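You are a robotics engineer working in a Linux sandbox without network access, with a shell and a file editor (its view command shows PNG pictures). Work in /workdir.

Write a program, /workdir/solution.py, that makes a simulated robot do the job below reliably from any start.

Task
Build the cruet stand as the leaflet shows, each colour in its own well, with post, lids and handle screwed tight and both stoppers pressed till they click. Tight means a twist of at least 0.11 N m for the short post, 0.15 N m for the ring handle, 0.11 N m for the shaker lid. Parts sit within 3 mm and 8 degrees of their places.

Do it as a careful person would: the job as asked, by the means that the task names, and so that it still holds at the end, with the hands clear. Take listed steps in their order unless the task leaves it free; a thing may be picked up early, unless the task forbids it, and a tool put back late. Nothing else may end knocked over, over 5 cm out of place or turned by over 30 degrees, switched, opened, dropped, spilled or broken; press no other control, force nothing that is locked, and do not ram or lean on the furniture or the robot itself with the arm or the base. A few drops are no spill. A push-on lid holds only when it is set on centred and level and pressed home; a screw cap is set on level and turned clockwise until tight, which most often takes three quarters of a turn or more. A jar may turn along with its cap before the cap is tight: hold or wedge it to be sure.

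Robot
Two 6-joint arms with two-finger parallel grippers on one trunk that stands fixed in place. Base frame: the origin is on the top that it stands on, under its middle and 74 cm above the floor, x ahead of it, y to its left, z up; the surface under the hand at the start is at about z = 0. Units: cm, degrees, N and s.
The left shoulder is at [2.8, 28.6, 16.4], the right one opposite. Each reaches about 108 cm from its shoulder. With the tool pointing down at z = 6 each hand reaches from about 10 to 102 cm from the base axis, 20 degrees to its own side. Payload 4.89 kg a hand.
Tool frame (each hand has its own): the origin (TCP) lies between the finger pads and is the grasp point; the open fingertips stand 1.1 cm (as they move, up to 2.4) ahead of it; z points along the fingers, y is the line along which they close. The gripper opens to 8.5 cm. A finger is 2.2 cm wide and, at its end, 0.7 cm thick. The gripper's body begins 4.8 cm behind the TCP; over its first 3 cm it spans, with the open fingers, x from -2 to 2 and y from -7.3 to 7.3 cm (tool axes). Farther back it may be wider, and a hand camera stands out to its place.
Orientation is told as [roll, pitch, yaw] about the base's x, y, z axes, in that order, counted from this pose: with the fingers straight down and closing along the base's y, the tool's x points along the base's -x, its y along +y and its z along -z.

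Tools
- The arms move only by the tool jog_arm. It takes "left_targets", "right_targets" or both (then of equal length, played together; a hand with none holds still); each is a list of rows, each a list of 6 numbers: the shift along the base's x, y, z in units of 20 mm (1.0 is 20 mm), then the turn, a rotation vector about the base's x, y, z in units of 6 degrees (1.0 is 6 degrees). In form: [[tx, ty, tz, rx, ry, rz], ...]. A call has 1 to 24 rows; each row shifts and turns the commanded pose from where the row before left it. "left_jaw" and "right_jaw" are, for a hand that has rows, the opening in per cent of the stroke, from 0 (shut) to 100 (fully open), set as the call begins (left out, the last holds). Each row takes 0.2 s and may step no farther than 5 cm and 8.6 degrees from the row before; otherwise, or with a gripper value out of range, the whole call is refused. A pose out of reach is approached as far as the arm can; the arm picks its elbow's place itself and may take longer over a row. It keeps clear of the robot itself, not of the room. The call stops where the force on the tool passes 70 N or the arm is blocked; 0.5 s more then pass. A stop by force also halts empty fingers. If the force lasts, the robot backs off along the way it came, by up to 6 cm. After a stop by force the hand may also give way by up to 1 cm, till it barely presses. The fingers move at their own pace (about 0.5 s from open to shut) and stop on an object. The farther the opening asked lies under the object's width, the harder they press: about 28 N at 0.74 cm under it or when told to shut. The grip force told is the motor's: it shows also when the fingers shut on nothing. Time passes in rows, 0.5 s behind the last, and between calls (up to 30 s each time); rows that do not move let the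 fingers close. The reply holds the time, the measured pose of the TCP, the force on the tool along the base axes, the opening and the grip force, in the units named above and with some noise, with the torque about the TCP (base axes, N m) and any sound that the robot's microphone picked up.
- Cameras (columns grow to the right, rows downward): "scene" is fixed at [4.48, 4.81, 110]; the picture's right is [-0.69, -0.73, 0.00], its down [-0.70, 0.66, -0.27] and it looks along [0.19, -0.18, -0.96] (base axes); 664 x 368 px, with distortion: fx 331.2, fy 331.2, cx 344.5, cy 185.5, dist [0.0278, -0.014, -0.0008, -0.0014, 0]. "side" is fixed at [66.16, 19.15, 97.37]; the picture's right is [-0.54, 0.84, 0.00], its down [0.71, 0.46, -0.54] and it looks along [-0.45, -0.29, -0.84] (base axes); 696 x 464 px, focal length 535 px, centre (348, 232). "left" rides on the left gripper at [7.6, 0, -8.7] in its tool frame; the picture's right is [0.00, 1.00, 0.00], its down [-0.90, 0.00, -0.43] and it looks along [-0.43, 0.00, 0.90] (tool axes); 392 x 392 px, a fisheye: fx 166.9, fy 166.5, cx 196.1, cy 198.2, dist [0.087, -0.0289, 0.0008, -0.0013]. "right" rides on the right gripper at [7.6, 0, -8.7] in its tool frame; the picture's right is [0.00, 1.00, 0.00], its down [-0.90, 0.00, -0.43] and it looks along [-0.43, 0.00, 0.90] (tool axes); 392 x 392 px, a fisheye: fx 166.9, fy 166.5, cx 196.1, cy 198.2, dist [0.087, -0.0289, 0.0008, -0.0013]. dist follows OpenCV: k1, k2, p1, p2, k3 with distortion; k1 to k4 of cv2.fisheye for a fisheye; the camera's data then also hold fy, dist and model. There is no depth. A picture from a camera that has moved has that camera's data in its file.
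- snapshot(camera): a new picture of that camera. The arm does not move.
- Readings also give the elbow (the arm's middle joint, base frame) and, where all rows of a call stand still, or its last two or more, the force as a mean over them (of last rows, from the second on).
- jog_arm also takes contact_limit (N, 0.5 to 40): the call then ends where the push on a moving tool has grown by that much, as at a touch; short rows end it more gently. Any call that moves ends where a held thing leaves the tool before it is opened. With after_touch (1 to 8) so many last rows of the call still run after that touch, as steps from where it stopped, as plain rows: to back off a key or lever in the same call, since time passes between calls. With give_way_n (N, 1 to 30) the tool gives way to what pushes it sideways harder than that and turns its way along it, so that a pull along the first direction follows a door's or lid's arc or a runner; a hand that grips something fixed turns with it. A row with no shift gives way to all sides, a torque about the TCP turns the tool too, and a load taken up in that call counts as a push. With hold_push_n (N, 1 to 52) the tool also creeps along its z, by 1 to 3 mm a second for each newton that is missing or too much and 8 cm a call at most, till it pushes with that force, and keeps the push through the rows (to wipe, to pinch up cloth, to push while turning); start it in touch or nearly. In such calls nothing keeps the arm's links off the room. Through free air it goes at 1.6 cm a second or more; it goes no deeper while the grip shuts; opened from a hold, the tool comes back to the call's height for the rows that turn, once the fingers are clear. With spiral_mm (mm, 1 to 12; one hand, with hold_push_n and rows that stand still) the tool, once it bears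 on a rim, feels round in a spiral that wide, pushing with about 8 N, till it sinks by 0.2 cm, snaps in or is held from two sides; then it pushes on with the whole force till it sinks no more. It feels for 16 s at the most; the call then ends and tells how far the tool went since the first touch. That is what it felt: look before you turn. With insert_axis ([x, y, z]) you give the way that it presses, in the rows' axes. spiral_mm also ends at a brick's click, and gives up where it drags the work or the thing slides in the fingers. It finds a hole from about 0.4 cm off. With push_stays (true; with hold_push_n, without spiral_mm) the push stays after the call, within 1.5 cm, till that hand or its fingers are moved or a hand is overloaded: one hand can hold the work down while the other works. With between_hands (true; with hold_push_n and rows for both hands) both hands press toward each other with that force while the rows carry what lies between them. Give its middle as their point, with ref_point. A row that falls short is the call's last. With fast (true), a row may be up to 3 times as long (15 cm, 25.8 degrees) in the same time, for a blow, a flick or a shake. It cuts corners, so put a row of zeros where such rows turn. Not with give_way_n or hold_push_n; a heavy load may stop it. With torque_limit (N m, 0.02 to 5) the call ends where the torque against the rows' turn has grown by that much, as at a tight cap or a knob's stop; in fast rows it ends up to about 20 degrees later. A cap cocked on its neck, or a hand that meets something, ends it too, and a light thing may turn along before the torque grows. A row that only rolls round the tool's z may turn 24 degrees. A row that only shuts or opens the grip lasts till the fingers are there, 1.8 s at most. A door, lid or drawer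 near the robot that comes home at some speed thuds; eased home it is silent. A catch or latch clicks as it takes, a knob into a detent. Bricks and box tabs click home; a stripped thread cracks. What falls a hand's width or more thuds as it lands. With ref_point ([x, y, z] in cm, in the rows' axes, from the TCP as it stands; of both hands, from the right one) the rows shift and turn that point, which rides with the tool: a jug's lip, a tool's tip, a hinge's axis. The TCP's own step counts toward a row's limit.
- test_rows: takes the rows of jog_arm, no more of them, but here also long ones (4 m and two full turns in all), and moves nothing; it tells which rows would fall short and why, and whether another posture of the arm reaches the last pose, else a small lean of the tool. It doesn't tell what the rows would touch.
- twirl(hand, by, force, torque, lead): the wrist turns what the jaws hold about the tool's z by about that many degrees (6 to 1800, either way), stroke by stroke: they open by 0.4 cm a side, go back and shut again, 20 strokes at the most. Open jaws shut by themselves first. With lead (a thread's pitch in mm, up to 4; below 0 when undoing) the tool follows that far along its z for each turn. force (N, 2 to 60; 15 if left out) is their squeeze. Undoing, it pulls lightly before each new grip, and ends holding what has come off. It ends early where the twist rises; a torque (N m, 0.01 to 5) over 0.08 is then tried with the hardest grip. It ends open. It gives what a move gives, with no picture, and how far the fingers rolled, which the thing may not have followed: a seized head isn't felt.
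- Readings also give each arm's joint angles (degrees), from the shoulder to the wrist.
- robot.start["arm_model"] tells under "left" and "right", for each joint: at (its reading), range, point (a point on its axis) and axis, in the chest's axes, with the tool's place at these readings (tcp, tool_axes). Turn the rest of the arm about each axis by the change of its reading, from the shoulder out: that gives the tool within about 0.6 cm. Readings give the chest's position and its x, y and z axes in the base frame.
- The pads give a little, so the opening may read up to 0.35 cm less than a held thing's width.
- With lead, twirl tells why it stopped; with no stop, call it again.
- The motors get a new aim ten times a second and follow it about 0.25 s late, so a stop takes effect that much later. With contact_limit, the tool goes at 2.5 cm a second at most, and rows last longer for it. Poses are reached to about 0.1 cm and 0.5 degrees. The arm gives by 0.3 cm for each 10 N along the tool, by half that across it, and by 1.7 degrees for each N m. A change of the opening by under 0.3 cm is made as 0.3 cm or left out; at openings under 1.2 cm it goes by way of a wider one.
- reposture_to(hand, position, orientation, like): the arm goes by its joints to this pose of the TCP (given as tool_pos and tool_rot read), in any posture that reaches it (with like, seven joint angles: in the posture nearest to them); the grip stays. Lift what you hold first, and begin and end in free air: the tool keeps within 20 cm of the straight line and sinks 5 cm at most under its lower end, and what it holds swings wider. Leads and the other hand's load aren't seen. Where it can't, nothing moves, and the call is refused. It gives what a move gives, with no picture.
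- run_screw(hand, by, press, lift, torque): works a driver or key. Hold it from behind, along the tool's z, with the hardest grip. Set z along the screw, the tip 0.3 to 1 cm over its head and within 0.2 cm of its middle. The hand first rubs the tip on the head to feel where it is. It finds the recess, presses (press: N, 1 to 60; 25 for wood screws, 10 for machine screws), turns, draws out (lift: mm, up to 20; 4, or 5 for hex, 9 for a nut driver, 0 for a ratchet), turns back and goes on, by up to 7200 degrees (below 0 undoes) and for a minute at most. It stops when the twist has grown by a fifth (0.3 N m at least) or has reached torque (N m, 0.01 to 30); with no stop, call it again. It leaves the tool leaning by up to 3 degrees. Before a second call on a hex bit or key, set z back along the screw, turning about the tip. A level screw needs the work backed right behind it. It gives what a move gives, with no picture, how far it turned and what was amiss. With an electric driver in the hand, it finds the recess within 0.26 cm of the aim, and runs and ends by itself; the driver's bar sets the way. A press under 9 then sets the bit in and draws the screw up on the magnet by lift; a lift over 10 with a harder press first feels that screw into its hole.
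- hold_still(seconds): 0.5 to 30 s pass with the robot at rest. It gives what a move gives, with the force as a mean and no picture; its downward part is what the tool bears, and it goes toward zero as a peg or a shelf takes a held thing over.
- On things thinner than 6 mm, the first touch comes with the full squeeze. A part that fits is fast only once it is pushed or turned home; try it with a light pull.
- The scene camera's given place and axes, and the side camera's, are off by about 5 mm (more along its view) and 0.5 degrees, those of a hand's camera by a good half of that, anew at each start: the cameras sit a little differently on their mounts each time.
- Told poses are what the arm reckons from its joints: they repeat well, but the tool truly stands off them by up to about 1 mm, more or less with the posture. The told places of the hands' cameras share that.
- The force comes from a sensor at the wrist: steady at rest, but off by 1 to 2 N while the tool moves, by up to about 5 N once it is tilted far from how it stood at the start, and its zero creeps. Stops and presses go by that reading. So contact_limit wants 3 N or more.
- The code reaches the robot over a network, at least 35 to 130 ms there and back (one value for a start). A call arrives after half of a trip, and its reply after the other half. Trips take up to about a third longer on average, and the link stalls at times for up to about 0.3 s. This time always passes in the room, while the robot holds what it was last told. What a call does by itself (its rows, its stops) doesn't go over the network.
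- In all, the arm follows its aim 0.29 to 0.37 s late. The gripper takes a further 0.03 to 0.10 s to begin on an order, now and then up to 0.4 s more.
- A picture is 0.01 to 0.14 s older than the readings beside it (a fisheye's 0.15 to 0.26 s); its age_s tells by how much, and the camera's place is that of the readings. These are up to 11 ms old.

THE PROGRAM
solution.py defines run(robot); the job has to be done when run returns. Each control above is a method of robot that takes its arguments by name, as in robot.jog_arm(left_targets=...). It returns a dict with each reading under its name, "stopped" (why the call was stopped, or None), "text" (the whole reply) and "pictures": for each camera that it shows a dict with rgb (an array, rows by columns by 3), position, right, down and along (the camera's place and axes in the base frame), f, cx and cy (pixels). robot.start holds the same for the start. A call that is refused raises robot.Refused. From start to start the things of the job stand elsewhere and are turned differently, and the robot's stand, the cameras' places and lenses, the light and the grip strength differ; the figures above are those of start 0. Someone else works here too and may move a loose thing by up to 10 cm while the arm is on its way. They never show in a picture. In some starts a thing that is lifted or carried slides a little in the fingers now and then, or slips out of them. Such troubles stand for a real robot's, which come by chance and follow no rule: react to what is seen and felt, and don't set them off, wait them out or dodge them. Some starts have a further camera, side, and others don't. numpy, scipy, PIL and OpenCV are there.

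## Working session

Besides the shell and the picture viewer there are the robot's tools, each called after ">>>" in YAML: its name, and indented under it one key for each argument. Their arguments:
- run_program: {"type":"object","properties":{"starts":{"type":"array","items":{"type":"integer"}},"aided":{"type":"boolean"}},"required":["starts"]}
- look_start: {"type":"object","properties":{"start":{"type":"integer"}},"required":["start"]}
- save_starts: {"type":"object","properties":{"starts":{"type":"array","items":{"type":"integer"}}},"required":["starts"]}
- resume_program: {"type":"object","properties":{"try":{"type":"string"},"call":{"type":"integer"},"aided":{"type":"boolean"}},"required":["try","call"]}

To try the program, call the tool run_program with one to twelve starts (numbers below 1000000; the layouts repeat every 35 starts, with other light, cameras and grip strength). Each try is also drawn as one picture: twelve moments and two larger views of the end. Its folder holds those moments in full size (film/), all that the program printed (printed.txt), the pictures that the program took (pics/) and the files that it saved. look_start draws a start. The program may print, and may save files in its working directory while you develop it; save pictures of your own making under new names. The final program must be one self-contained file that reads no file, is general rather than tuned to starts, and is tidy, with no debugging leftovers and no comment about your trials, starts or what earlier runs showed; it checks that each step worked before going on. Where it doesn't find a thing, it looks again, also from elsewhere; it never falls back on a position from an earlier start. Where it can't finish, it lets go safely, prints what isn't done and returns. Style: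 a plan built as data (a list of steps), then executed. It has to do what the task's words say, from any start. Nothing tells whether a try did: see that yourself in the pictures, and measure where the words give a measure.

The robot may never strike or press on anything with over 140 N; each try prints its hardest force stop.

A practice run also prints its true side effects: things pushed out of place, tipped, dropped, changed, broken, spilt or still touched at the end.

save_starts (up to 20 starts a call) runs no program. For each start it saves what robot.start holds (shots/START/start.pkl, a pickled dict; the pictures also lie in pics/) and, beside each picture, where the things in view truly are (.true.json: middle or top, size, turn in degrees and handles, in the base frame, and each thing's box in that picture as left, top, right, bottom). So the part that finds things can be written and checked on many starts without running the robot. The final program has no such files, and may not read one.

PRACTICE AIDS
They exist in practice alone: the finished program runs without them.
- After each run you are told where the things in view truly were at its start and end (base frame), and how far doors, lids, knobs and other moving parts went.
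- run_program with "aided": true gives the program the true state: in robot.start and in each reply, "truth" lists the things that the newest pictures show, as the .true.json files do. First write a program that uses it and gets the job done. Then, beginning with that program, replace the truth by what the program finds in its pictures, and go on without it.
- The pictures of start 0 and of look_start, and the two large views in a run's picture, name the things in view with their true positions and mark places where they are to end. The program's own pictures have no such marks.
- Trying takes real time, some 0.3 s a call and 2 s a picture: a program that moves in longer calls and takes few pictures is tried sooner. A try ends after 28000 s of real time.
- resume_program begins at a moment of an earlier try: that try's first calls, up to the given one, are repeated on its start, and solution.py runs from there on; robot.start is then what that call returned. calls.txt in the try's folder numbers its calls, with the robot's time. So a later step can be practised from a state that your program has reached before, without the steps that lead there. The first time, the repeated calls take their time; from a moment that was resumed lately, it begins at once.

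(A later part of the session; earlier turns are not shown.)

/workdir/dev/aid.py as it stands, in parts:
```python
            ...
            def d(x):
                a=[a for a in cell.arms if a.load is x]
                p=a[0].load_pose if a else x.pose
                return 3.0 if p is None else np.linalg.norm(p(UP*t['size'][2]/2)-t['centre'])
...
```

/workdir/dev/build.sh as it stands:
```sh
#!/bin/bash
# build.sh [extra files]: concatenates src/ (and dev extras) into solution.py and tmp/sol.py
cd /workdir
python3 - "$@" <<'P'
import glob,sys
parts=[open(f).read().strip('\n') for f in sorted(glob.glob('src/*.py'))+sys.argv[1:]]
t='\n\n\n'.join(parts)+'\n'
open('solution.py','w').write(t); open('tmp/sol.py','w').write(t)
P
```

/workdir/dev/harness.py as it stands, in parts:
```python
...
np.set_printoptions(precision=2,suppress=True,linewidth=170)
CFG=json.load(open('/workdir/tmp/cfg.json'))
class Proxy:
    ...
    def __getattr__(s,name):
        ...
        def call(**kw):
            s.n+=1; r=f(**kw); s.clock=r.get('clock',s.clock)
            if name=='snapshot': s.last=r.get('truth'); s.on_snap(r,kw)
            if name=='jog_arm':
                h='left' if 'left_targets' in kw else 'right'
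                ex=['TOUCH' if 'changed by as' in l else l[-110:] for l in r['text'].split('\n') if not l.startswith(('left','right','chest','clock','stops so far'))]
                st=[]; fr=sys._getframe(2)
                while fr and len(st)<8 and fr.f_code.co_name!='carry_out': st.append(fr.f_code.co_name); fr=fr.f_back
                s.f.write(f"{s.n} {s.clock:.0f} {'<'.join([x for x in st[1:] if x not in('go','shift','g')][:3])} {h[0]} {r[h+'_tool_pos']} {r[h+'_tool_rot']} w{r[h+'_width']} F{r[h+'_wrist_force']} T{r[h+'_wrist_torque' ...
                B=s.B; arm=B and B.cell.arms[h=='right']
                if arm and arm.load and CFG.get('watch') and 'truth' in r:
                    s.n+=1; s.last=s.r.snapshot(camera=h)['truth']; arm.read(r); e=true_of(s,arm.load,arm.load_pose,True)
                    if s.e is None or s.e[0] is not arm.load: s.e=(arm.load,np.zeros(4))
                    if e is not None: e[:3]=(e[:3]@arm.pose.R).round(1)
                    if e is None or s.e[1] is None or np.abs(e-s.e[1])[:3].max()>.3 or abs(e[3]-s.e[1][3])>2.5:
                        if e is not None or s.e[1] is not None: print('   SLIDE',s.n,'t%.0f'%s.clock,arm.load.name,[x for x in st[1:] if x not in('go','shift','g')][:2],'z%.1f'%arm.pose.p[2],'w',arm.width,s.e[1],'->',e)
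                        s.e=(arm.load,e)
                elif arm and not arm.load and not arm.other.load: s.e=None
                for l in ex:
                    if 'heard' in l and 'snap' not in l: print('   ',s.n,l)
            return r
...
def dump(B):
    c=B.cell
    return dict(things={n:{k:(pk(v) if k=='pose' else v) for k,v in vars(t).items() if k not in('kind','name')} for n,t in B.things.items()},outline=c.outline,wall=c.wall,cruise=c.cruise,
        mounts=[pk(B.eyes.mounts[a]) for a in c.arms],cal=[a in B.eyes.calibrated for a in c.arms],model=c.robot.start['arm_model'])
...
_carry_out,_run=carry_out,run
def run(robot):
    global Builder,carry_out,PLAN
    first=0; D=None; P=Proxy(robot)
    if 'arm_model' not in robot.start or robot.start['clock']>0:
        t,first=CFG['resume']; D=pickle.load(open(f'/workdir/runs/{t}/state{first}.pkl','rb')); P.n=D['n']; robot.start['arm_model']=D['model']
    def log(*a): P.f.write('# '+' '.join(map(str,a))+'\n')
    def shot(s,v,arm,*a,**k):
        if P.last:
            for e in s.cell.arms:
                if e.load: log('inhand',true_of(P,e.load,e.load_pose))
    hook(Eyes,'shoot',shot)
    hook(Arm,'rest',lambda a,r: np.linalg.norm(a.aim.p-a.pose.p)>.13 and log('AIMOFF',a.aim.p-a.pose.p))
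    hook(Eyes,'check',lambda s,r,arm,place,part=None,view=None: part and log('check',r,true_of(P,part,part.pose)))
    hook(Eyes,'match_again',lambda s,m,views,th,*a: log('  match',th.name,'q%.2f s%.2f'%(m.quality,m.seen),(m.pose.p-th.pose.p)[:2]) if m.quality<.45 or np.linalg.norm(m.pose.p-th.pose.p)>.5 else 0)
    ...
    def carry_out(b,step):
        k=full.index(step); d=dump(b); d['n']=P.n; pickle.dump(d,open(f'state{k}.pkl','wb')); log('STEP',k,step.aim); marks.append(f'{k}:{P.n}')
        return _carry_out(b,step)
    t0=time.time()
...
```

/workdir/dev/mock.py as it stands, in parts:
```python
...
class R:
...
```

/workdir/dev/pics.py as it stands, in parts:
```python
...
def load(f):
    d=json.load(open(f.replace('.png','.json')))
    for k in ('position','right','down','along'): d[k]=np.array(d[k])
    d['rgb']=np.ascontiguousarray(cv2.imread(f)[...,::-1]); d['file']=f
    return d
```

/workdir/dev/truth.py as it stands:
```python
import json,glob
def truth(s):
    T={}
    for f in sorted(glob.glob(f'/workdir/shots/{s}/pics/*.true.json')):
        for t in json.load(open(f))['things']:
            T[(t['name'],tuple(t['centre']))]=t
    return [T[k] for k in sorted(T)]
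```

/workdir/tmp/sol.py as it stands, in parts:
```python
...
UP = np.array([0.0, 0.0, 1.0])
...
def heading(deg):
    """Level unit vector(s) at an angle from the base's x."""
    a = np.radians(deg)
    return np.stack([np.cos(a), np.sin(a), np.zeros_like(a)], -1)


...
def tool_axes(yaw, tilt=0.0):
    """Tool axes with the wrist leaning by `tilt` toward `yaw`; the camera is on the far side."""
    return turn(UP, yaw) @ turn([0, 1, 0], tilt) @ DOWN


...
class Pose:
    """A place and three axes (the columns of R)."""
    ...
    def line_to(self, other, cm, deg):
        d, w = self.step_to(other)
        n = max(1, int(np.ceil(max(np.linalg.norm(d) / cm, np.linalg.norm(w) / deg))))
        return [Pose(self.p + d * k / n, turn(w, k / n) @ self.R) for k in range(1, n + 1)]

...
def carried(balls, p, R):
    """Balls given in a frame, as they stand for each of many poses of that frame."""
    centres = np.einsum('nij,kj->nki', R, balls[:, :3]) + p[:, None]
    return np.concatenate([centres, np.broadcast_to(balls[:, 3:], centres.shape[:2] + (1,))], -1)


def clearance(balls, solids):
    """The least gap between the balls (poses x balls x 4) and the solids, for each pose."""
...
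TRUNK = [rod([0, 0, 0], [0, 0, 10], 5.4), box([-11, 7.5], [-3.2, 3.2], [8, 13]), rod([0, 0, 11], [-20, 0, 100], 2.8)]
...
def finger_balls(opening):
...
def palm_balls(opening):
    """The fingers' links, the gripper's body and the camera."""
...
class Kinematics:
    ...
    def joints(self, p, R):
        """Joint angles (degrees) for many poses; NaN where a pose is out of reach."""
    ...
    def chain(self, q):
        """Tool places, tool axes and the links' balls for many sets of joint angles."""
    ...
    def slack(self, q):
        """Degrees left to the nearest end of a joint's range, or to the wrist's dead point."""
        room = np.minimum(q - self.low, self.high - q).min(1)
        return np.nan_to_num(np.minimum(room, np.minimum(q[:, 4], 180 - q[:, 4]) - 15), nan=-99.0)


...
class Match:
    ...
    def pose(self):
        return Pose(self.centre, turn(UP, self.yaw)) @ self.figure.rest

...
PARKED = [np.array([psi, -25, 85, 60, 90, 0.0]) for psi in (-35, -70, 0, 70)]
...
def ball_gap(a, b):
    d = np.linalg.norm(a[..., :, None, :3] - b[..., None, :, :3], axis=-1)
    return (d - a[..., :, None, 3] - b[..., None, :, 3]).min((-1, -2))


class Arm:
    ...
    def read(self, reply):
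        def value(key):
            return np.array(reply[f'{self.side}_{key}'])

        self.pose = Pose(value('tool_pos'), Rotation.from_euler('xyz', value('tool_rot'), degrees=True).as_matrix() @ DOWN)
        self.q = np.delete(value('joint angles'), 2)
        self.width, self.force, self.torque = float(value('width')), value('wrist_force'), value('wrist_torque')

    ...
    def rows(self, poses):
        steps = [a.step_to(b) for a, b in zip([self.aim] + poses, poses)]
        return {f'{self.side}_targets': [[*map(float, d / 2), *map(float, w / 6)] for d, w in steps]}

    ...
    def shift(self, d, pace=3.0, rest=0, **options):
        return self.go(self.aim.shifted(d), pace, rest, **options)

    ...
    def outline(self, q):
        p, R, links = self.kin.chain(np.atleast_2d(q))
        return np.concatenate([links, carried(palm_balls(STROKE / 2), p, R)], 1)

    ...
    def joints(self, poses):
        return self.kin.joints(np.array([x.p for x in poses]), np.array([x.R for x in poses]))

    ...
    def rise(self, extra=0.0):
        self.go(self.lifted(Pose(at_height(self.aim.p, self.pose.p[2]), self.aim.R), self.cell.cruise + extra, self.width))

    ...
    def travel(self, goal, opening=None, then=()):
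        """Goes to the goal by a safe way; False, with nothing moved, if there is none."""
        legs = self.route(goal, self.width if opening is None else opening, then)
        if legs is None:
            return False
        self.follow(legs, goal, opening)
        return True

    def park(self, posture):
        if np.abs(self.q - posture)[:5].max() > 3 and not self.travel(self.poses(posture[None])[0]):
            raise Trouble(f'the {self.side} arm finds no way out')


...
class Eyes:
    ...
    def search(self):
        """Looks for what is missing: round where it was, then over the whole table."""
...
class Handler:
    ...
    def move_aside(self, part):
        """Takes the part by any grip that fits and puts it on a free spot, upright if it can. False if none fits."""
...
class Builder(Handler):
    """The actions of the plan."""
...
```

>>> run_program:
  starts: [1,6,11,13]
  aided: true

```text
start 1: the program ran to its end; ended at 1326 s after 1070 calls; force stops 0; side effects: none; picture: runs/041_start1/film.png
truly, at the start (base frame, cm): cruet stand foot middle [38.4, 2.7, 1.6], turned 112.0 degrees; guard plate middle [49.1, -25.8, 0.9], turned -97.0 degrees; oil cruet middle [19.4, -20.9, 2.5], turned -62.0 degrees; vinegar cruet middle [39.4, 37.3, 5.9], turned 160.0 degrees; salt shaker middle [46.0, -39.7, 3.5], turned -66.0 degrees; pepper shaker middle [28.2, 23.0, 3.5], turned 134.0 degrees; toothpick cup middle [36.5, -19.3, 3.1], turned -113.0 degrees; short post middle [20.3, -16.9, 0.9], turned 102.0 degrees; ring handle middle [14.1, 16.7, 0.6], turned 8.0 degrees; shaker lid middle [19.5, -40.3, 0.9], turned -77.0 degrees; shaker lid middle [47.1, 35.7, 0.9], turned -179.0 degrees; cruet stopper middle [21.6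, 32.2, 1.3], turned -135.0 degrees; cruet stopper middle [25.0, 2.0, 1.3], turned -180.0 degrees; leaflet middle [68.9, -0.5, 13.3], turned -90.0 degrees; parts block middle [48.0, 23.5, 1.2], turned -90.0 degrees
truly, at the end (base frame, cm): cruet stand foot middle [38.5, 3.0, 1.6], turned 111.0 degrees; guard plate middle [38.5, 3.1, 5.5], turned 110.0 degrees; oil cruet middle [38.3, -2.7, 7.1], turned -82.0 degrees; vinegar cruet middle [34.6, 7.2, 7.1], turned 62.0 degrees; salt shaker middle [43.0, 1.4, 4.7], turned 134.0 degrees; pepper shaker middle [40.7, 7.3, 4.7], turned 10.0 degrees; toothpick cup middle [34.7, 1.6, 4.3], turned -136.0 degrees; short post middle [38.5, 3.0, 4.7], turned 119.0 degrees; ring handle middle [14.1, 16.7, 0.6], turned 8.0 degrees; shaker lid middle [40.7, 7.3, 8.1], turned 100.0 degrees; shaker lid middle [43.0, 1.4, 8.1], turned -175.0 degrees; cruet stopper middle [21.6, 32.2, 1.3], turned -135.0 degrees; cruet stopper middle [25.0, 2.0, 1.3], turned -180.0 degrees; parts block middle [48.0, 23.5, 1.2], turned -90.0 degrees
screw the post onto the foot: no room round the post
    twist 0.19938125548103283
   SLIDE 648 t884 lid 2 ['touch', 'probe'] z10.6 w 3.25 [0. 0. 0. 0.] -> [ 0.  -0.  -0.1  3.6]
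press a stopper into the vinegar cruet: the right arm stopped: out of reach
press a stopper into the vinegar cruet: the right arm stopped: out of reach
press a stopper into the vinegar cruet: the right arm stopped: out of reach
press a stopper into the vinegar cruet: the right arm stopped: out of reach
press a stopper into the vinegar cruet: the right arm stopped: out of reach
press a stopper into the vinegar cruet: the right arm stopped: out of reach
Not done: press a stopper into the vinegar cruet; press a stopper into the oil cruet; screw the ring handle onto the post; take the hands away
calls 0:0 1:100 2:100 3:283 4:330 5:375 6:426 7:471 8:600 9:731 10:782 11:929 end 1070 robot 1326 s real 778 s

start 6: the program ran to its end; ended at 1269 s after 931 calls; force stops 0; side effects: none; picture: runs/041_start6/film.png
truly, at the start (base frame, cm): cruet stand foot middle [21.6, 8.3, 1.6], turned -78.0 degrees; guard plate middle [35.9, -19.1, 0.9], turned 153.0 degrees; oil cruet middle [-5.0, -19.5, 2.5], turned 43.0 degrees; vinegar cruet middle [36.5, 21.0, 5.9], turned -19.0 degrees; salt shaker middle [-4.3, -10.0, 3.5], turned 137.0 degrees; pepper shaker middle [35.3, 28.8, 3.5], turned 128.0 degrees; toothpick cup middle [16.5, -11.4, 3.1], turned -10.0 degrees; short post middle [36.1, 12.7, 0.9], turned 48.0 degrees; ring handle middle [3.3, 21.4, 0.6], turned 105.0 degrees; shaker lid middle [19.4, -40.8, 0.9], turned -136.0 degrees; shaker lid middle [6.1, 11.9, 0.9], turned -34.0 degrees; cruet stopper middle [36.5, 4.2, 1.3], turned 12.0 degrees; cruet stopper middle [29.4, 47.3, 1.2], turned -22.0 degrees; leaflet middle [54.4, 14.0, 13.3], turned -90.0 degrees; parts block middle [25.4, 41.4, 1.2], turned -82.0 degrees
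truly, at the end (base frame, cm): cruet stand foot middle [21.7, 8.3, 1.6], turned -79.0 degrees; guard plate middle [21.6, 8.2, 5.5], turned -79.0 degrees; oil cruet middle [22.7, 13.8, 7.1], turned 7.0 degrees; vinegar cruet middle [24.8, 3.4, 7.1], turned -9.0 degrees; salt shaker middle [17.6, 10.8, 4.7], turned 32.0 degrees; pepper shaker middle [18.7, 4.5, 4.7], turned 72.0 degrees; toothpick cup middle [25.7, 9.0, 4.3], turned 62.0 degrees; short post middle [21.7, 8.3, 4.7], turned -15.0 degrees; ring handle middle [3.3, 21.4, 0.6], turned 105.0 degrees; shaker lid middle [18.7, 4.5, 8.1], turned 33.0 degrees; shaker lid middle [17.6, 10.8, 8.1], turned -152.0 degrees; cruet stopper middle [24.8, 3.4, 13.4], turned 66.0 degrees; cruet stopper middle [29.4, 47.3, 1.2], turned -22.0 degrees; leaflet middle [54.4, 14.0, 13.3], turned -90.0 degrees; parts block middle [25.4, 41.4, 1.2], turned -82.0 degrees
    twist 0.19091101284783032
   SLIDE 508 t687 lid 1 ['touch', 'probe'] z10.6 w 3.28 [0. 0. 0. 0.] -> [0.1 0.1 0.  2.6]
press a stopper into the oil cruet: there is no room for the hand
press a stopper into the oil cruet: there is no room for the hand
press a stopper into the oil cruet: there is no room for the hand
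press a stopper into the oil cruet: there is no room for the hand
press a stopper into the oil cruet: there is no room for the hand
press a stopper into the oil cruet: there is no room for the hand
Not done: press a stopper into the oil cruet; screw the ring handle onto the post; take the hands away
calls 0:0 1:100 2:100 3:238 4:283 5:326 6:369 7:417 8:571 9:679 10:728 11:810 12:916 end 931 robot 1269 s real 736 s

start 11: the program ran to its end; ended at 1542 s after 1151 calls; force stops 0; side effects: none; picture: runs/041_start11/film.png
truly, at the start (base frame, cm): cruet stand foot middle [27.9, 1.8, 1.6], turned 91.0 degrees; guard plate middle [33.8, -23.3, 0.9], turned 86.0 degrees; oil cruet middle [45.4, 4.1, 5.9], turned -22.0 degrees; vinegar cruet middle [28.9, 31.3, 5.9], turned 107.0 degrees; salt shaker middle [39.5, -9.8, 3.5], turned 126.0 degrees; pepper shaker middle [18.8, 33.5, 3.5], turned -20.0 degrees; toothpick cup middle [11.4, -12.3, 3.1], turned -107.0 degrees; short post middle [39.4, 1.6, 0.9], turned -57.0 degrees; ring handle middle [45.5, 21.3, 0.6], turned 9.0 degrees; shaker lid middle [20.7, -41.7, 0.9], turned 31.0 degrees; shaker lid middle [16.7, 9.7, 0.9], turned 74.0 degrees; cruet stopper middle [32.0, 16.5, 1.3], turned 152.0 degrees; cruet stopper middle [45.0, 13.0, 1.3], turned 171.0 degrees; leaflet middle [60.8, -1.1, 13.3], turned -90.0 degrees; parts block middle [40.2, 25.3, 1.2], turned -80.0 degrees
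truly, at the end (base frame, cm): cruet stand foot middle [28.0, 2.0, 1.6], turned 91.0 degrees; guard plate middle [28.0, 2.0, 5.5], turned 90.0 degrees; oil cruet middle [25.8, -3.4, 7.1], turned -37.0 degrees; vinegar cruet middle [25.7, 7.2, 7.1], turned 124.0 degrees; salt shaker middle [31.5, -1.2, 4.7], turned -33.0 degrees; pepper shaker middle [31.5, 5.3, 4.7], turned -179.0 degrees; toothpick cup middle [23.8, 1.9, 4.3], turned -85.0 degrees; short post middle [28.0, 2.0, 4.7], turned 149.0 degrees; ring handle middle [28.0, 2.0, 13.7], turned -68.0 degrees; shaker lid middle [31.5, 5.3, 8.1], turned -81.0 degrees; shaker lid middle [31.5, -1.2, 8.1], turned -130.0 degrees; cruet stopper middle [25.7, 7.2, 13.4], turned 53.0 degrees; cruet stopper middle [25.8, -3.4, 13.4], turned 11.0 degrees
    twist 0.20024840452647708
    slid 994 stopper 2 0.13
screw the ring handle onto the post: no longer in its place: handle
    twist 0.260087874997724
The cruet stand is built.
calls 0:0 1:100 2:100 3:272 4:317 5:366 6:411 7:454 8:589 9:700 10:747 11:790 12:902 13:1009 14:1147 end 1151 robot 1542 s real 946 s

start 13: the program ran to its end; ended at 257 s after 172 calls; force stops 0; side effects: none; picture: runs/041_start13/film.png
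truly, at the start (base frame, cm): cruet stand foot middle [26.2, 32.0, 1.6], turned 147.0 degrees; guard plate middle [47.8, -19.2, 0.9], turned 115.0 degrees; oil cruet middle [21.0, -14.1, 5.9], turned 118.0 degrees; vinegar cruet middle [44.3, 10.6, 5.9], turned 154.0 degrees; salt shaker middle [34.5, -2.7, 3.5], turned -172.0 degrees; pepper shaker middle [29.4, 17.8, 3.5], turned 101.0 degrees; toothpick cup middle [31.3, -40.1, 3.1], turned -56.0 degrees; short post middle [43.5, -5.1, 0.9], turned 58.0 degrees; ring handle middle [7.5, 14.6, 0.6], turned 22.0 degrees; shaker lid middle [49.2, -37.1, 0.9], turned 39.0 degrees; shaker lid middle [56.5, 36.6, 0.9], turned -133.0 degrees; cruet stopper middle [54.2, 21.2, 1.3], turned -23.0 degrees; cruet stopper middle [42.9, 21.3, 1.3], turned 6.0 degrees; parts block middle [48.0, 23.5, 1.2], turned -90.0 degrees; leaflet middle [68.5, 0.9, 13.3], turned -91.0 degrees
truly, at the end (base frame, cm): cruet stand foot middle [26.2, 32.0, 1.6], turned 147.0 degrees; guard plate middle [47.8, -19.2, 0.9], turned 115.0 degrees; oil cruet middle [21.0, -14.1, 5.9], turned 118.0 degrees; vinegar cruet middle [44.3, 10.6, 5.9], turned 154.0 degrees; salt shaker middle [34.5, -2.7, 3.5], turned -172.0 degrees; pepper shaker middle [29.4, 17.8, 3.5], turned 101.0 degrees; toothpick cup middle [31.3, -40.1, 3.1], turned -56.0 degrees; short post middle [42.0, -5.6, 0.9], turned 142.0 degrees; ring handle middle [7.5, 14.6, 0.6], turned 22.0 degrees; shaker lid middle [49.2, -37.1, 0.9], turned 39.0 degrees; shaker lid middle [56.5, 36.6, 0.9], turned -133.0 degrees; cruet stopper middle [54.2, 21.2, 1.3], turned -23.0 degrees; cruet stopper middle [42.9, 21.3, 1.3], turned 6.0 degrees; leaflet middle [68.5, 0.9, 13.3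], turned -91.0 degrees; parts block middle [48.0, 23.5, 1.2], turned -90.0 degrees
screw the post onto the foot: the right hand met something on its way down
screw the post onto the foot: the right hand met something on its way down
screw the post onto the foot: the right hand met something on its way down
screw the post onto the foot: the right hand met something on its way down
screw the post onto the foot: the right hand met something on its way down
screw the post onto the foot: the right hand met something on its way down
Not done: screw the post onto the foot; lay the guard plate on the post; stand the cup in its well; stand the pepper shaker in its well; stand the salt shaker in its well; screw a lid onto the pepper shaker; screw a lid onto the salt shaker; stand the vinegar cruet in its well; stand the oil cruet in its well; press a stopper into the vinegar cruet; press a stopper into the oil cruet; screw the ring handle onto the post; take the hands away
calls 0:0 1:96 2:96 end 172 robot 256 s real 133 s
```

```bash
cd /workdir && sed -n '/STEP 2/,$p' runs/041_start13/trace.txt | grep -v 'snap ' | cut -c1-180 | sed -n 1,32p
```

```text
# STEP 2 screw the post onto the foot
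98 146 follow<travel<reach r [42.71, -6.3, 15.87] [0.0, 0.1, -15.0] w3.04 F[0.1, 0.1, 0.3] T[-0.01, 0.01, 0.01] 
99 147 rest<shoot<check r [42.71, -6.29, 15.87] [0.0, 0.1, -15.0] w3.04 F[-0.1, 0.2, 0.6] T[-0.02, -0.01, -0.01] 
# check True post err[-0.92 -1.17  1.8 ] tilt90 dyaw-58
101 151 descend<reach<take_from_above r [42.59, -6.3, 8.97] [0.0, 0.1, -15.0] w3.04 F[0.1, -0.5, 0.2] T[0.07, 0.02, -0.01] 
102 152 rest<shoot<check r [42.58, -6.31, 8.97] [0.0, 0.1, -15.0] w3.04 F[0.2, -0.6, 0.2] T[0.08, 0.02, -0.01] 
#   match post q0.18 s1.00 [-0.3  -0.23]
# check False post err[-0.92 -1.17  1.8 ] tilt90 dyaw-58
104 153 descend<reach<take_from_above r [42.6, -6.32, 8.63] [0.0, 0.1, -15.0] w3.04 F[0.1, -0.3, 0.3] T[0.03, 0.02, 0.0] 
105 156 descend<reach<take_from_above r [42.62, -6.19, 3.34] [0.2, -0.3, -15.0] w3.08 F[-0.2, -0.1, 1.7] T[0.07, -0.1, 0.0] ['TOUCH']
106 158 grip<recover l [34.95, 45.96, 50.22] [0.1, 0.1, 35.0] w8.52 F[-0.2, -0.3, -1.0] T[0.04, -0.04, 0.0] 
107 159 rise<recover l [34.96, 45.97, 50.14] [0.1, 0.1, 35.0] w8.52 F[-0.5, -0.1, -0.7] T[0.02, -0.07, 0.01] 
108 160 grip<recover r [42.52, -6.22, 3.38] [0.2, -0.3, -15.0] w3.88 F[-0.2, -0.2, 0.6] T[0.01, -0.02, 0.0] 
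109 162 rise<recover r [42.52, -6.2, 18.8] [0.2, -0.3, -15.0] w3.88 F[-0.3, -0.1, 0.1] T[0.02, -0.03, -0.02] 
111 165 follow<travel<reach r [42.52, -6.23, 15.91] [0.2, -0.3, -15.0] w3.08 F[-0.4, -0.2, 0.7] T[0.03, -0.04, 0.0] 
112 166 rest<shoot<check r [42.52, -6.23, 15.91] [0.2, -0.3, -15.0] w3.08 F[-0.5, 0.0, 0.6] T[-0.02, -0.07, -0.01] 
#   match post q0.54 s1.00 [-1.12  0.07]
# check True post err[-1.15 -1.4   1.8 ] tilt90 dyaw-146
114 168 descend<reach<take_from_above r [41.42, -6.2, 15.87] [0.2, -0.3, -15.0] w3.08 F[0.4, -0.7, -0.1] T[0.1, 0.04, -0.01] 
115 172 descend<reach<take_from_above r [41.42, -6.17, 9.03] [0.2, -0.3, -15.0] w3.08 F[-0.1, -0.2, 0.2] T[0.01, -0.02, 0.0] 
116 173 rest<shoot<check r [41.42, -6.17, 9.03] [0.2, -0.3, -15.0] w3.08 F[-0.2, -0.2, 0.4] T[0.02, -0.04, -0.01] 
#   match post q0.13 s1.00 [-0.08  0.15]
# check False post err[-1.15 -1.4   1.8 ] tilt90 dyaw-146
118 174 descend<reach<take_from_above r [41.44, -6.16, 8.63] [0.0, 0.2, -15.0] w3.08 F[-0.2, -0.4, 0.4] T[0.05, -0.02, -0.01] 
119 177 descend<reach<take_from_above r [41.43, -6.15, 3.43] [0.0, 0.1, -15.0] w3.08 F[-0.4, -0.2, 1.3] T[0.04, -0.09, 0.0] ['TOUCH']
120 178 grip<recover l [34.96, 45.97, 50.14] [0.1, 0.1, 35.0] w8.52 F[-0.7, -0.4, -1.0] T[0.06, -0.1, 0.01] 
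121 179 rise<recover l [34.97, 45.98, 50.01] [0.1, 0.1, 35.0] w8.52 F[-0.5, -0.4, -0.9] T[0.06, -0.08, 0.02] 
122 181 grip<recover r [41.45, -6.21, 3.44] [0.0, 0.2, -15.0] w3.88 F[-0.7, -0.4, 0.3] T[0.06, -0.09, 0.0] 
123 183 rise<recover r [41.46, -6.17, 18.83] [0.0, 0.1, -15.0] w3.88 F[-0.6, -0.1, -0.3] T[0.02, -0.09, -0.02] 
125 187 follow<travel<reach r [41.49, -6.18, 15.91] [-0.2, 0.2, -59.7] w3.08 F[-0.2, 0.2, 0.5] T[-0.02, -0.03, -0.01] 
126 188 rest<shoot<check r [41.49, -6.18, 15.91] [-0.2, 0.2, -59.7] w3.08 F[-0.3, 0.4, 0.4] T[-0.05, -0.04, -0.01] 
# check True post err[-0.9  -1.18  1.8 ] tilt91 dyaw-149
```

```bash
cd /workdir && sed -n '/STEP 11/,$p' runs/041_start1/trace.txt | grep -v 'snap ' | cut -c1-290 | grep -B7 -m1 'out of reach\|stopped\|short'; grep -n -i 'reach' runs/041_start1/calls.txt | head -2 | cut -c1-700; ls runs/041_start1
```

```text
calls.txt
film
film.png
pics
printed.txt
solution.py
state0.pkl
state1.pkl
state10.pkl
state11.pkl
state2.pkl
state3.pkl
state4.pkl
state5.pkl
state6.pkl
state7.pkl
state8.pkl
state9.pkl
trace.txt
```

```bash
cd /workdir && ls runs/041_start13/pics | sed -n '1,3p;$p'; ls runs/041_start13/pics | wc -l; sed -n '/STEP 11/,$p' runs/041_start1/trace.txt | grep -v 'snap ' | cut -c1-250 | sed -n 1,30p
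```

```text
000_left.json
000_left.png
000_right.json
198_right.png
74
# STEP 11 press a stopper into the vinegar cruet
931 1226 follow<travel<park r [34.95, -45.85, 50.28] [0.4, -0.1, -34.9] w5.95 F[1.3, -0.2, -0.1] T[0.04, 0.19, 0.0] 
933 1230 follow<travel<look_from l [24.51, 33.1, 18.34] [0.1, 25.2, 15.0] w6.04 F[-0.9, -1.2, -1.1] T[0.11, -0.06, -0.04] 
934 1231 rest<shoot<look_from l [24.51, 33.1, 18.35] [0.1, 25.2, 15.0] w6.04 F[-0.8, -1.0, -0.9] T[0.09, -0.05, -0.03] 
# check True stopper 1 err[ 0.   -0.1  -0.05] tilt90 dyaw-91
958 1241 follow<travel<park r [27.48, -61.84, 50.27] [0.3, 0.1, -70.1] w5.95 F[1.4, 0.0, 0.0] T[0.01, 0.23, 0.0] 
960 1243 follow<travel<look_from l [24.7, 32.91, 18.34] [0.1, 25.2, 15.0] w6.04 F[-0.9, -0.9, -1.9] T[0.06, 0.0, -0.04] 
961 1244 rest<shoot<look_from l [24.69, 32.91, 18.34] [0.1, 25.2, 15.0] w6.04 F[-1.2, -0.8, -1.5] T[0.05, -0.07, -0.04] 
# check True stopper 1 err[ 0.02 -0.11 -0.05] tilt90 dyaw-88
985 1254 follow<travel<park r [31.99, -28.58, 50.26] [0.3, -0.2, 0.0] w5.95 F[0.8, -0.9, 1.0] T[0.13, 0.12, 0.0] 
987 1256 follow<travel<look_from l [24.69, 32.91, 18.34] [0.1, 25.2, 15.0] w6.04 F[-1.1, -1.1, -1.7] T[0.09, -0.05, -0.05] 
988 1257 rest<shoot<look_from l [24.69, 32.91, 18.34] [0.1, 25.2, 15.0] w6.04 F[-1.0, -1.1, -1.9] T[0.09, -0.01, -0.05] 
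# check True stopper 1 err[ 0.02 -0.11 -0.05] tilt90 dyaw-88
1012 1266 follow<travel<park r [35.01, -45.86, 50.28] [0.1, 0.1, -34.8] w5.95 F[0.7, 0.7, 0.0] T[-0.08, 0.08, 0.01] 
1014 1268 follow<travel<look_from l [24.7, 32.91, 18.34] [0.1, 25.2, 15.0] w6.04 F[-1.3, -1.2, -1.9] T[0.1, -0.06, -0.05] 
1015 1269 rest<shoot<look_from l [24.7, 32.91, 18.34] [0.1, 25.2, 15.0] w6.04 F[-1.2, -0.8, -2.0] T[0.05, -0.03, -0.03] 
# check True stopper 1 err[ 0.02 -0.11 -0.05] tilt90 dyaw-88
1039 1283 follow<travel<park l [31.91, 28.52, 50.28] [0.0, 0.3, 0.2] w6.04 F[-0.8, 0.4, -0.6] T[-0.08, -0.12, -0.02] 
1044 1293 follow<travel<look_from r [26.22, 31.42, 19.08] [0.4, 24.6, -0.7] w5.95 F[1.0, -0.5, -0.6] T[0.06, 0.12, -0.02] 
1045 1294 follow<travel<look_from r [24.86, 32.12, 18.39] [0.1, 24.9, 0.0] w5.95 F[1.2, -0.2, -0.6] T[0.04, 0.14, 0.0] 
1046 1295 rest<shoot<look_from r [24.87, 32.12, 18.39] [0.1, 24.9, 0.0] w5.95 F[1.3, -0.5, -0.6] T[0.08, 0.14, -0.02] 
# check True stopper 1 err[-0.07  0.05 -0.05] tilt90 dyaw-91
1049 1301 follow<travel<reach r [22.83, 32.87, 17.21] [12.9, -15.9, 173.7] w3.75 F[0.4, -0.4, -0.6] T[0.05, 0.05, -0.02] 
1050 1303 follow<travel<reach r [22.32, 32.94, 17.03] [1.3, -20.2, -140.6] w3.75 F[1.2, 0.0, -0.3] T[0.02, 0.15, -0.03] 
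1051 1305 grip<recover l [31.92, 28.52, 50.28] [0.0, 0.3, 0.2] w6.85 F[-0.6, 0.7, -0.7] T[-0.12, -0.1, -0.02] 
1052 1306 rise<recover l [31.92, 28.52, 50.28] [0.0, 0.3, 0.2] w6.85 F[-0.9, 0.5, -0.6] T[-0.09, -0.13, -0.03] 
1053 1307 grip<recover r [22.32, 32.94, 17.03] [1.3, -20.2, -140.7] w4.56 F[1.4, -0.3, -0.2] T[0.07, 0.16, -0.05] 
1054 1308 rise<recover r [22.34, 32.97, 17.12] [1.3, -20.2, -140.7] w4.56 F[1.3, -0.9, -0.6] T[0.13, 0.16, -0.06] 
1055 1309 grip<recover l [31.92, 28.52, 50.28] [0.0, 0.3, 0.2] w7.63 F[-0.8, 0.8, -0.5] T[-0.14, -0.12, -0.02] 
1056 1310 rise<recover l [31.92, 28.52, 50.28] [0.0, 0.3, 0.2] w7.63 F[-1.0, 0.5, -0.6] T[-0.1, -0.15, -0.02] 
```

```bash
cd /workdir && sed -n '936,937p;1048,1050p;1054p' runs/041_start1/calls.txt | cut -c1-420; sed -n '/STEP 11/,$p' runs/041_start1/trace.txt | grep -E '^(1049|1050|1054) ' | cut -c150-
```

```text
936 1231.4 s test_rows
937 1231.5 s test_rows
1048 1295.6 s test_rows
1049 1301.2 s jog_arm
1050 1303.4 s jog_arm
1054 1307.9 s jog_arm
```

```bash
cd /workdir && python3 - <<'E'
s=open('dev/harness.py').read()
s=s.replace("""            if name=='jog_arm':
""","""            if name=='test_rows' and 'short' in r['text']: s.f.write(f"{s.n} TEST {r['text'][:500]!r}\\n")
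            if name=='jog_arm' and ('reach' in r['text'] or r['stopped'] and 'asked' not in r['stopped']): s.f.write(f"{s.n} STOP {r['stopped']} {[l for l in r['text'].splitlines() if 'reach' in l]} q{r['left_joint angles']} {r['right_joint angles']}\\n")
            if name=='jog_arm':
""")
s=s.replace("""    if 'arm_model' not in robot.start or robot.start['clock']>0:
        t,first=CFG['resume']; D=pickle.load(open(f'/workdir/runs/{t}/state{first}.pkl','rb')); P.n=D['n']; robot.start['arm_model']=D['model']
""","""    if 'arm_model' not in robot.start or robot.start['clock']>0 or CFG.get('fresh'):
        t,first=CFG['resume']; D=pickle.load(open(f'/workdir/runs/{t}/state{first}.pkl','rb'))
        if not CFG.get('fresh'): P.n=D['n']; robot.start['arm_model']=D['model']
""")
s=s.replace("""        return _carry_out(b,step)""","""        if CFG.get('do'): exec(CFG['do'],globals(),{'B':b,'P':P}); return False
        return _carry_out(b,step)""")
open('dev/harness.py','w').write(s)
import json
json.dump({"watch":0,"fresh":1,"resume":["041_start1",11],"stop":12,"do":"for a in B.cell.arms: a.rise(12)\nfor n in ('vinegar',): B.things[n].pose=B.things[n].pose\ntry: print(B.move_aside(B.things['stopper 1']))\nexcept Trouble as e: print(e)"},open('tmp/cfg.json','w'))
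E
dev/build.sh dev/harness.py
```

```text
(no output)
```

>>> run_program:
  starts: [1]
  aided: true

```text
start 1: the program ran to its end; ended at 108 s after 134 calls; force stops 0; side effects: cruet stopper is still touched; picture: runs/042_start1/film.png
truly, at the start (base frame, cm): cruet stand foot middle [38.4, 2.7, 1.6], turned 112.0 degrees; guard plate middle [49.1, -25.8, 0.9], turned -97.0 degrees; oil cruet middle [19.4, -20.9, 2.5], turned -62.0 degrees; vinegar cruet middle [39.4, 37.3, 5.9], turned 160.0 degrees; salt shaker middle [46.0, -39.7, 3.5], turned -66.0 degrees; pepper shaker middle [28.2, 23.0, 3.5], turned 134.0 degrees; toothpick cup middle [36.5, -19.3, 3.1], turned -113.0 degrees; short post middle [20.3, -16.9, 0.9], turned 102.0 degrees; ring handle middle [14.1, 16.7, 0.6], turned 8.0 degrees; shaker lid middle [19.5, -40.3, 0.9], turned -77.0 degrees; shaker lid middle [47.1, 35.7, 0.9], turned -179.0 degrees; cruet stopper middle [21.6, 32.2, 1.3], turned -135.0 degrees; cruet stopper middle [25.0, 2.0, 1.3], turned -180.0 degrees; leaflet middle [68.9, -0.5, 13.3], turned -90.0 degrees; parts block middle [48.0, 23.5, 1.2], turned -90.0 degrees
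truly, at the end (base frame, cm): cruet stand foot middle [38.4, 2.7, 1.6], turned 112.0 degrees; guard plate middle [49.1, -25.8, 0.9], turned -97.0 degrees; oil cruet middle [19.4, -20.9, 2.5], turned -62.0 degrees; vinegar cruet middle [39.4, 37.3, 5.9], turned 160.0 degrees; salt shaker middle [46.0, -39.7, 3.5], turned -66.0 degrees; pepper shaker middle [28.2, 23.0, 3.5], turned 134.0 degrees; toothpick cup middle [36.5, -19.3, 3.1], turned -113.0 degrees; short post middle [20.3, -16.9, 0.9], turned 102.0 degrees; ring handle middle [14.1, 16.7, 0.6], turned 8.0 degrees; shaker lid middle [19.5, -40.3, 0.9], turned -77.0 degrees; shaker lid middle [47.1, 35.7, 0.9], turned -179.0 degrees; cruet stopper middle [30.0, -14.0, 16.5], turned -28.0 degrees; cruet stopper middle [25.0, 2.0, 1.3], turned -180.0 degrees; leaflet middle [68.9, -0.5, 13.3], turned -90.0 degrees; parts block middle [48.0, 23.5, 1.2], turned -90.0 degrees
no longer in its place: foot
Not done: press a stopper into the vinegar cruet
calls 11:0 end 134 robot 107 s real 77 s
```

```bash
cd /workdir && grep -E 'TEST|STOP' runs/042_start1/trace.txt | sed -n '1p;2p;7p;13p;30p;$p' | cut -c1-600; grep -c TEST runs/042_start1/trace.txt; grep -E 'reach<|travel<reach' runs/042_start1/trace.txt | cut -c1-120
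```

```text
9 TEST "left hand would fall short: row 17, 18, 19, 20, 21 (row 17: the arm would meet the robot's body; short by 0.1 cm and 5.0 degrees; another posture of the arm reaches the last pose)"
10 TEST "left hand would fall short: row 21, 22, 23 (row 21: the arm would meet the robot's body; short by 1.8 cm and 4.0 degrees; another posture of the arm reaches the last pose)"
15 TEST "left hand would fall short: row 20, 21 (row 20: the arm would meet the robot's body; short by 5.5 cm and 0.0 degrees; another posture of the arm reaches the last pose)"
21 TEST "left hand would fall short: row 20, 21 (row 20: the arm would meet the robot's body; short by 5.5 cm and 0.0 degrees; another posture of the arm reaches the last pose)"
44 TEST "left hand would fall short: row 22, 23 (row 22: the arm would meet the robot's body; short by 7.0 cm and 0.0 degrees; another posture of the arm reaches the last pose)"
110 TEST "left hand would fall short: row 22, 23 (row 22: the arm would meet the robot's body; short by 5.1 cm and 0.0 degrees; another posture of the arm reaches the last pose)"
84
119 81 follow<travel<reach r [22.65, 32.93, 17.07] [9.8, -18.2, -168.4] w3.81 F[0.3, -0.2, -0.6] T[0.05, 0.06, 0.01] 
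120 83 follow<travel<reach r [22.27, 32.91, 16.95] [-0.1, -20.2, -133.2] w3.81 F[1.1, 0.0, 0.2] T[0.05, 0.14, -0.03] 
123 90 descend<reach<take r [22.12, 32.77, 6.14] [-0.1, -20.2, -133.3] w3.81 F[0.9, -1.0, -0.4] T[0.15, 0.11, -0.03] 
126 92 descend<reach<take r [22.18, 33.01, 5.81] [0.0, -19.7, -133.3] w3.81 F[0.5, -0.9, -0.6] T[0.14, 0.09, -0.02] 
127 94 descend<reach<take r [22.22, 32.9, 2.92] [-0.1, -20.2, -133.3] w3.81 F[-0.4, -0.4, -0.3] T[0.11, -0.06, 0.03] 
```

```bash
cd /workdir && cat > dev/x_self.py <<'E'
import pickle,re
def run(robot):
    B=Builder(robot); c=B.cell; L,Rr=c.arms; rng=np.random.default_rng(0); out=[]
    for a in c.arms: a.shift(UP*max(1.0,36-a.pose.p[2]))
    c.cruise=20
    def sample(arm,home,gen,n,tag):
        k=0
        while k<n:
            goal=gen(); line=arm.aim.line_to(goal,1.0,3.0); q=arm.joints(line)
            if not np.isfinite(q).all() or arm.kin.slack(q).min()<3 or np.abs(np.diff(q,axis=0)).max()>30: continue
            idx=np.unique(np.linspace(len(line)*.25,len(line)-1,24).round().astype(int)); poses=[line[i] for i in idx]
            try: t=robot.test_rows(**arm.rows(poses))['text']
            except robot.Refused as e: continue
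            k+=1; out.append((tag,arm.side,q[idx],arm.other.q.copy(),arm.width,t))
    Rr.park(PARKED[0]); L.travel(Pose([36,36,36],tool_axes(0)),3.5)
    def near(base,r0,r1,a0,a1,s):
        def gen():
            p=base+heading(s*rng.uniform(a0,a1))*rng.uniform(r0,r1); p[2]=rng.uniform(3,22); tilt=rng.choice([0,0,20,30,45,60,90]); yaw=rng.uniform(0,360)
            return Pose(p,tool_axes(yaw,tilt*rng.choice([1,-1])))
        return gen
    sample(L,None,near(L.kin.base,10,26,-130,50,1),420,'self')
    L.travel(Pose([30,12,36],tool_axes(-30)),3.5)
    sample(L,None,near(np.zeros(3),8,22,-60,130,1),200,'trunk')
    for P in (PARKED[0],PARKED[2],PARKED[3]):
        L.park(PARKED[0]); Rr.park(PARKED[0]); L.park(P); Rr.travel(Pose([40,5,22],tool_axes(40)),3.5)
        sample(Rr,None,near(L.kin.base,10,30,-100,30,1),110,'other')
    pickle.dump(out,open('self.pkl','wb')); print(len(out),sum('short' in o[-1] for o in out))
E
dev/build.sh dev/x_self.py
```

```text
(no output)
```

>>> run_program:
  starts: [1]
  aided: true

```text
start 1: the program ran to its end; ended at 131 s after 966 calls; force stops 0; side effects: none; picture: runs/043_start1/film.png
truly, at the start (base frame, cm): cruet stand foot middle [38.4, 2.7, 1.6], turned 112.0 degrees; guard plate middle [49.1, -25.8, 0.9], turned -97.0 degrees; oil cruet middle [19.4, -20.9, 2.5], turned -62.0 degrees; vinegar cruet middle [39.4, 37.3, 5.9], turned 160.0 degrees; salt shaker middle [46.0, -39.7, 3.5], turned -66.0 degrees; pepper shaker middle [28.2, 23.0, 3.5], turned 134.0 degrees; toothpick cup middle [36.5, -19.3, 3.1], turned -113.0 degrees; short post middle [20.3, -16.9, 0.9], turned 102.0 degrees; ring handle middle [14.1, 16.7, 0.6], turned 8.0 degrees; shaker lid middle [19.5, -40.3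, 0.9], turned -77.0 degrees; shaker lid middle [47.1, 35.7, 0.9], turned -179.0 degrees; cruet stopper middle [21.6, 32.2, 1.3], turned -135.0 degrees; cruet stopper middle [25.0, 2.0, 1.3], turned -180.0 degrees; leaflet middle [68.9, -0.5, 13.3], turned -90.0 degrees; parts block middle [48.0, 23.5, 1.2], turned -90.0 degrees
truly, at the end (base frame, cm): cruet stand foot middle [38.4, 2.7, 1.6], turned 112.0 degrees; guard plate middle [49.1, -25.8, 0.9], turned -97.0 degrees; oil cruet middle [19.4, -20.9, 2.5], turned -62.0 degrees; vinegar cruet middle [39.4, 37.3, 5.9], turned 160.0 degrees; salt shaker middle [46.0, -39.7, 3.5], turned -66.0 degrees; pepper shaker middle [28.2, 23.0, 3.5], turned 134.0 degrees; toothpick cup middle [36.5, -19.3, 3.1], turned -113.0 degrees; short post middle [20.3, -16.9, 0.9], turned 102.0 degrees; ring handle middle [14.1, 16.7, 0.6], turned 8.0 degrees; shaker lid middle [19.5, -40.3, 0.9], turned -77.0 degrees; shaker lid middle [47.1, 35.7, 0.9], turned -179.0 degrees; cruet stopper middle [21.6, 32.2, 1.3], turned -135.0 degrees; cruet stopper middle [25.0, 2.0, 1.3], turned -180.0 degrees
950 420
```

```bash
cd /workdir && cat > tmp/s1.py <<'E'
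import sys; sys.path.insert(0,'dev')
from mock import *
import re,collections
D=pickle.load(open('runs/043_start1/self.pkl','rb')); B=Builder(R(1)); A={a.side:a for a in B.cell.arms}
print(collections.Counter((d[0],re.sub(r'[-\d.]+','',re.search(r'\(row \d+: ([^;)]*)',d[-1]).group(1))) for d in D if 'short' in d[-1]))
G={'sh':slice(0,4),'up':slice(4,11),'el':slice(11,15),'fore':slice(15,23),'w1':slice(23,28),'w2':slice(28,32),'w3':slice(32,36)}
def feats(side,q,oq,w):
    a=A[side]; p,R_,L=a.kin.chain(q); pb=palm_balls(w); P=carried(pb,p,R_); F=carried(finger_balls(w),p,R_)
    own={'fing':F,'links':P[:,:-7],'body':P[:,-7:-4],'cam':P[:,-4:],**{k:L[:,G[k]] for k in('fore','w1','w2','w3')}}
    O=a.other.kin.chain(oq[None])[2][0]; f={}
    for n,b in own.items():
        for m in('sh','up','el','fore','w1'):
            if (n,m) in(('fore','up'),('fore','el'),('fore','fore'),('fore','w1'),('w1','fore'),('w1','w1'),('w2','w1'),('w3','w1'),('w2','fore')): continue
            f[n+'-'+m]=ball_gap(b,L[:,G[m]])
        f[n+'-ped']=clearance(b,B.cell.pedestals); f[n+'-trunk']=clearance(b,TRUNK)
        f[n+'-osh']=ball_gap(b,O[:11]); f[n+'-orest']=ball_gap(b,a.other.outline(oq)[0,11:])
    return f
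ok=collections.defaultdict(list); bad=[]
for tag,side,q,oq,w,t in D:
    f=feats(side,q,oq,w); n=24
    if 'short' in t:
        n=int(re.search(r'short: row (\d+)',t).group(1))-1
        if "robot's body" in t or 'other' in t: bad.append((tag,n,{k:(v[max(n-1,0)],v[n]) for k,v in f.items()},q[n]))
    if n:
        for k,v in f.items(): ok[k].append(v[:n].min())
lo={k:np.sort(v)[:4] for k,v in ok.items()}
why_=collections.defaultdict(list)
for tag,n,f,q in bad:
    k=min(f,key=lambda k:f[k][1]); why_[k].append(f[k][1])
for k,v in sorted(why_.items()): print(k,len(v),'bad pct50/90/max',np.percentile(v,[10,50,90,100]),'ok min',lo[k])
pickle.dump(bad,open('tmp/bad.pkl','wb'))
E
python3 tmp/s1.py
```

```text
Counter({('self', "the arm would meet the robot's body"): 189, ('other', 'the arm would meet the other arm'): 163, ('trunk', "the arm would meet the robot's body"): 31, ('other', "the arm would meet the robot's body"): 25, ('trunk', 'the arm would meet the other arm'): 12})
body-osh 3 bad pct50/90/max [-1.4 -0.4 -0.1  0. ] ok min [0.9 1.4 1.5 1.6]
body-trunk 5 bad pct50/90/max [-3.4 -2.8 -2.5 -2.5] ok min [-3.2 -2.  -2.  -1.7]
body-w1 18 bad pct50/90/max [5.7 5.7 5.7 5.7] ok min [2.1 2.3 2.7 2.8]
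cam-fore 2 bad pct50/90/max [-0.2 -0.   0.2  0.2] ok min [-2.5 -1.8 -1.2 -1. ]
cam-osh 43 bad pct50/90/max [-2.4 -0.5  0.8  1.8] ok min [-1.  -1.  -0.8 -0.6]
cam-ped 15 bad pct50/90/max [-1.8  0.1  2.9  3.7] ok min [-0.5 -0.2  0.3  0.3]
cam-sh 7 bad pct50/90/max [1.1 1.3 1.8 2.1] ok min [-0.3  1.7  1.8  1.9]
cam-trunk 7 bad pct50/90/max [-4.3 -3.7 -2.6 -2.5] ok min [-3.2 -3.1 -2.7 -2.1]
fing-osh 22 bad pct50/90/max [-0.4  1.   2.1  2.7] ok min [1.1 1.2 1.3 1.3]
fing-ped 12 bad pct50/90/max [-0.2  1.   2.9  5.5] ok min [0.4 0.5 0.7 1. ]
fing-sh 81 bad pct50/90/max [0.9 1.8 2.5 2.9] ok min [0.9 1.2 1.3 1.4]
fing-trunk 1 bad pct50/90/max [3.8 3.8 3.8 3.8] ok min [-2.2 -1.9 -0.9 -0.9]
fing-up 7 bad pct50/90/max [0.8 1.8 2.2 2.4] ok min [2.1 2.4 2.4 2.6]
fore-orest 2 bad pct50/90/max [2.4 3.5 4.5 4.8] ok min [2.9 3.1 4.4 7.5]
fore-ped 2 bad pct50/90/max [0.9 1.  1.1 1.2] ok min [1.6 1.8 2.  2.1]
links-osh 39 bad pct50/90/max [-0.8  0.4  1.8  2.1] ok min [-0.   0.5  0.6  0.7]
links-ped 19 bad pct50/90/max [-0.8  0.3  1.2  3.2] ok min [-0.7 -0.2  0.1  0.2]
links-sh 44 bad pct50/90/max [0.9 1.9 2.9 4.6] ok min [1.1 1.4 1.6 1.6]
links-trunk 3 bad pct50/90/max [-3.1 -1.8 -1.7 -1.7] ok min [-3.4 -3.2 -2.6 -2.3]
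links-up 1 bad pct50/90/max [0.9 0.9 0.9 0.9] ok min [2.4 3.1 3.9 3.9]
w1-orest 1 bad pct50/90/max [1.2 1.2 1.2 1.2] ok min [0.6 2.1 2.4 2.9]
w1-trunk 2 bad pct50/90/max [-2.5 -2.4 -2.3 -2.3] ok min [-2.4 -1.7 -1.7 -1.6]
w2-osh 4 bad pct50/90/max [-1.6 -0.5  2.   3. ] ok min [-0.6 -0.2 -0.1 -0. ]
w2-ped 1 bad pct50/90/max [2.3 2.3 2.3 2.3] ok min [1.7 3.  3.  3.5]
w2-trunk 23 bad pct50/90/max [-4.4 -2.9  1.   3.1] ok min [-3.  -2.8 -2.4 -2.4]
w2-up 1 bad pct50/90/max [2.4 2.4 2.4 2.4] ok min [1.9 2.3 2.3 2.3]
w3-orest 9 bad pct50/90/max [-0.9  1.1  3.1  3.8] ok min [-0.3 -0.2  0.1  1. ]
w3-osh 27 bad pct50/90/max [-2.6 -1.   2.3  3.3] ok min [-1.1 -0.9 -0.7 -0.7]
w3-ped 4 bad pct50/90/max [-1.8 -1.6 -1.  -0.7] ok min [0.5 1.1 1.2 1.3]
w3-trunk 15 bad pct50/90/max [-3.2 -2.9 -2.3 -2.2] ok min [-2.9 -1.9 -1.8 -1.8]
```

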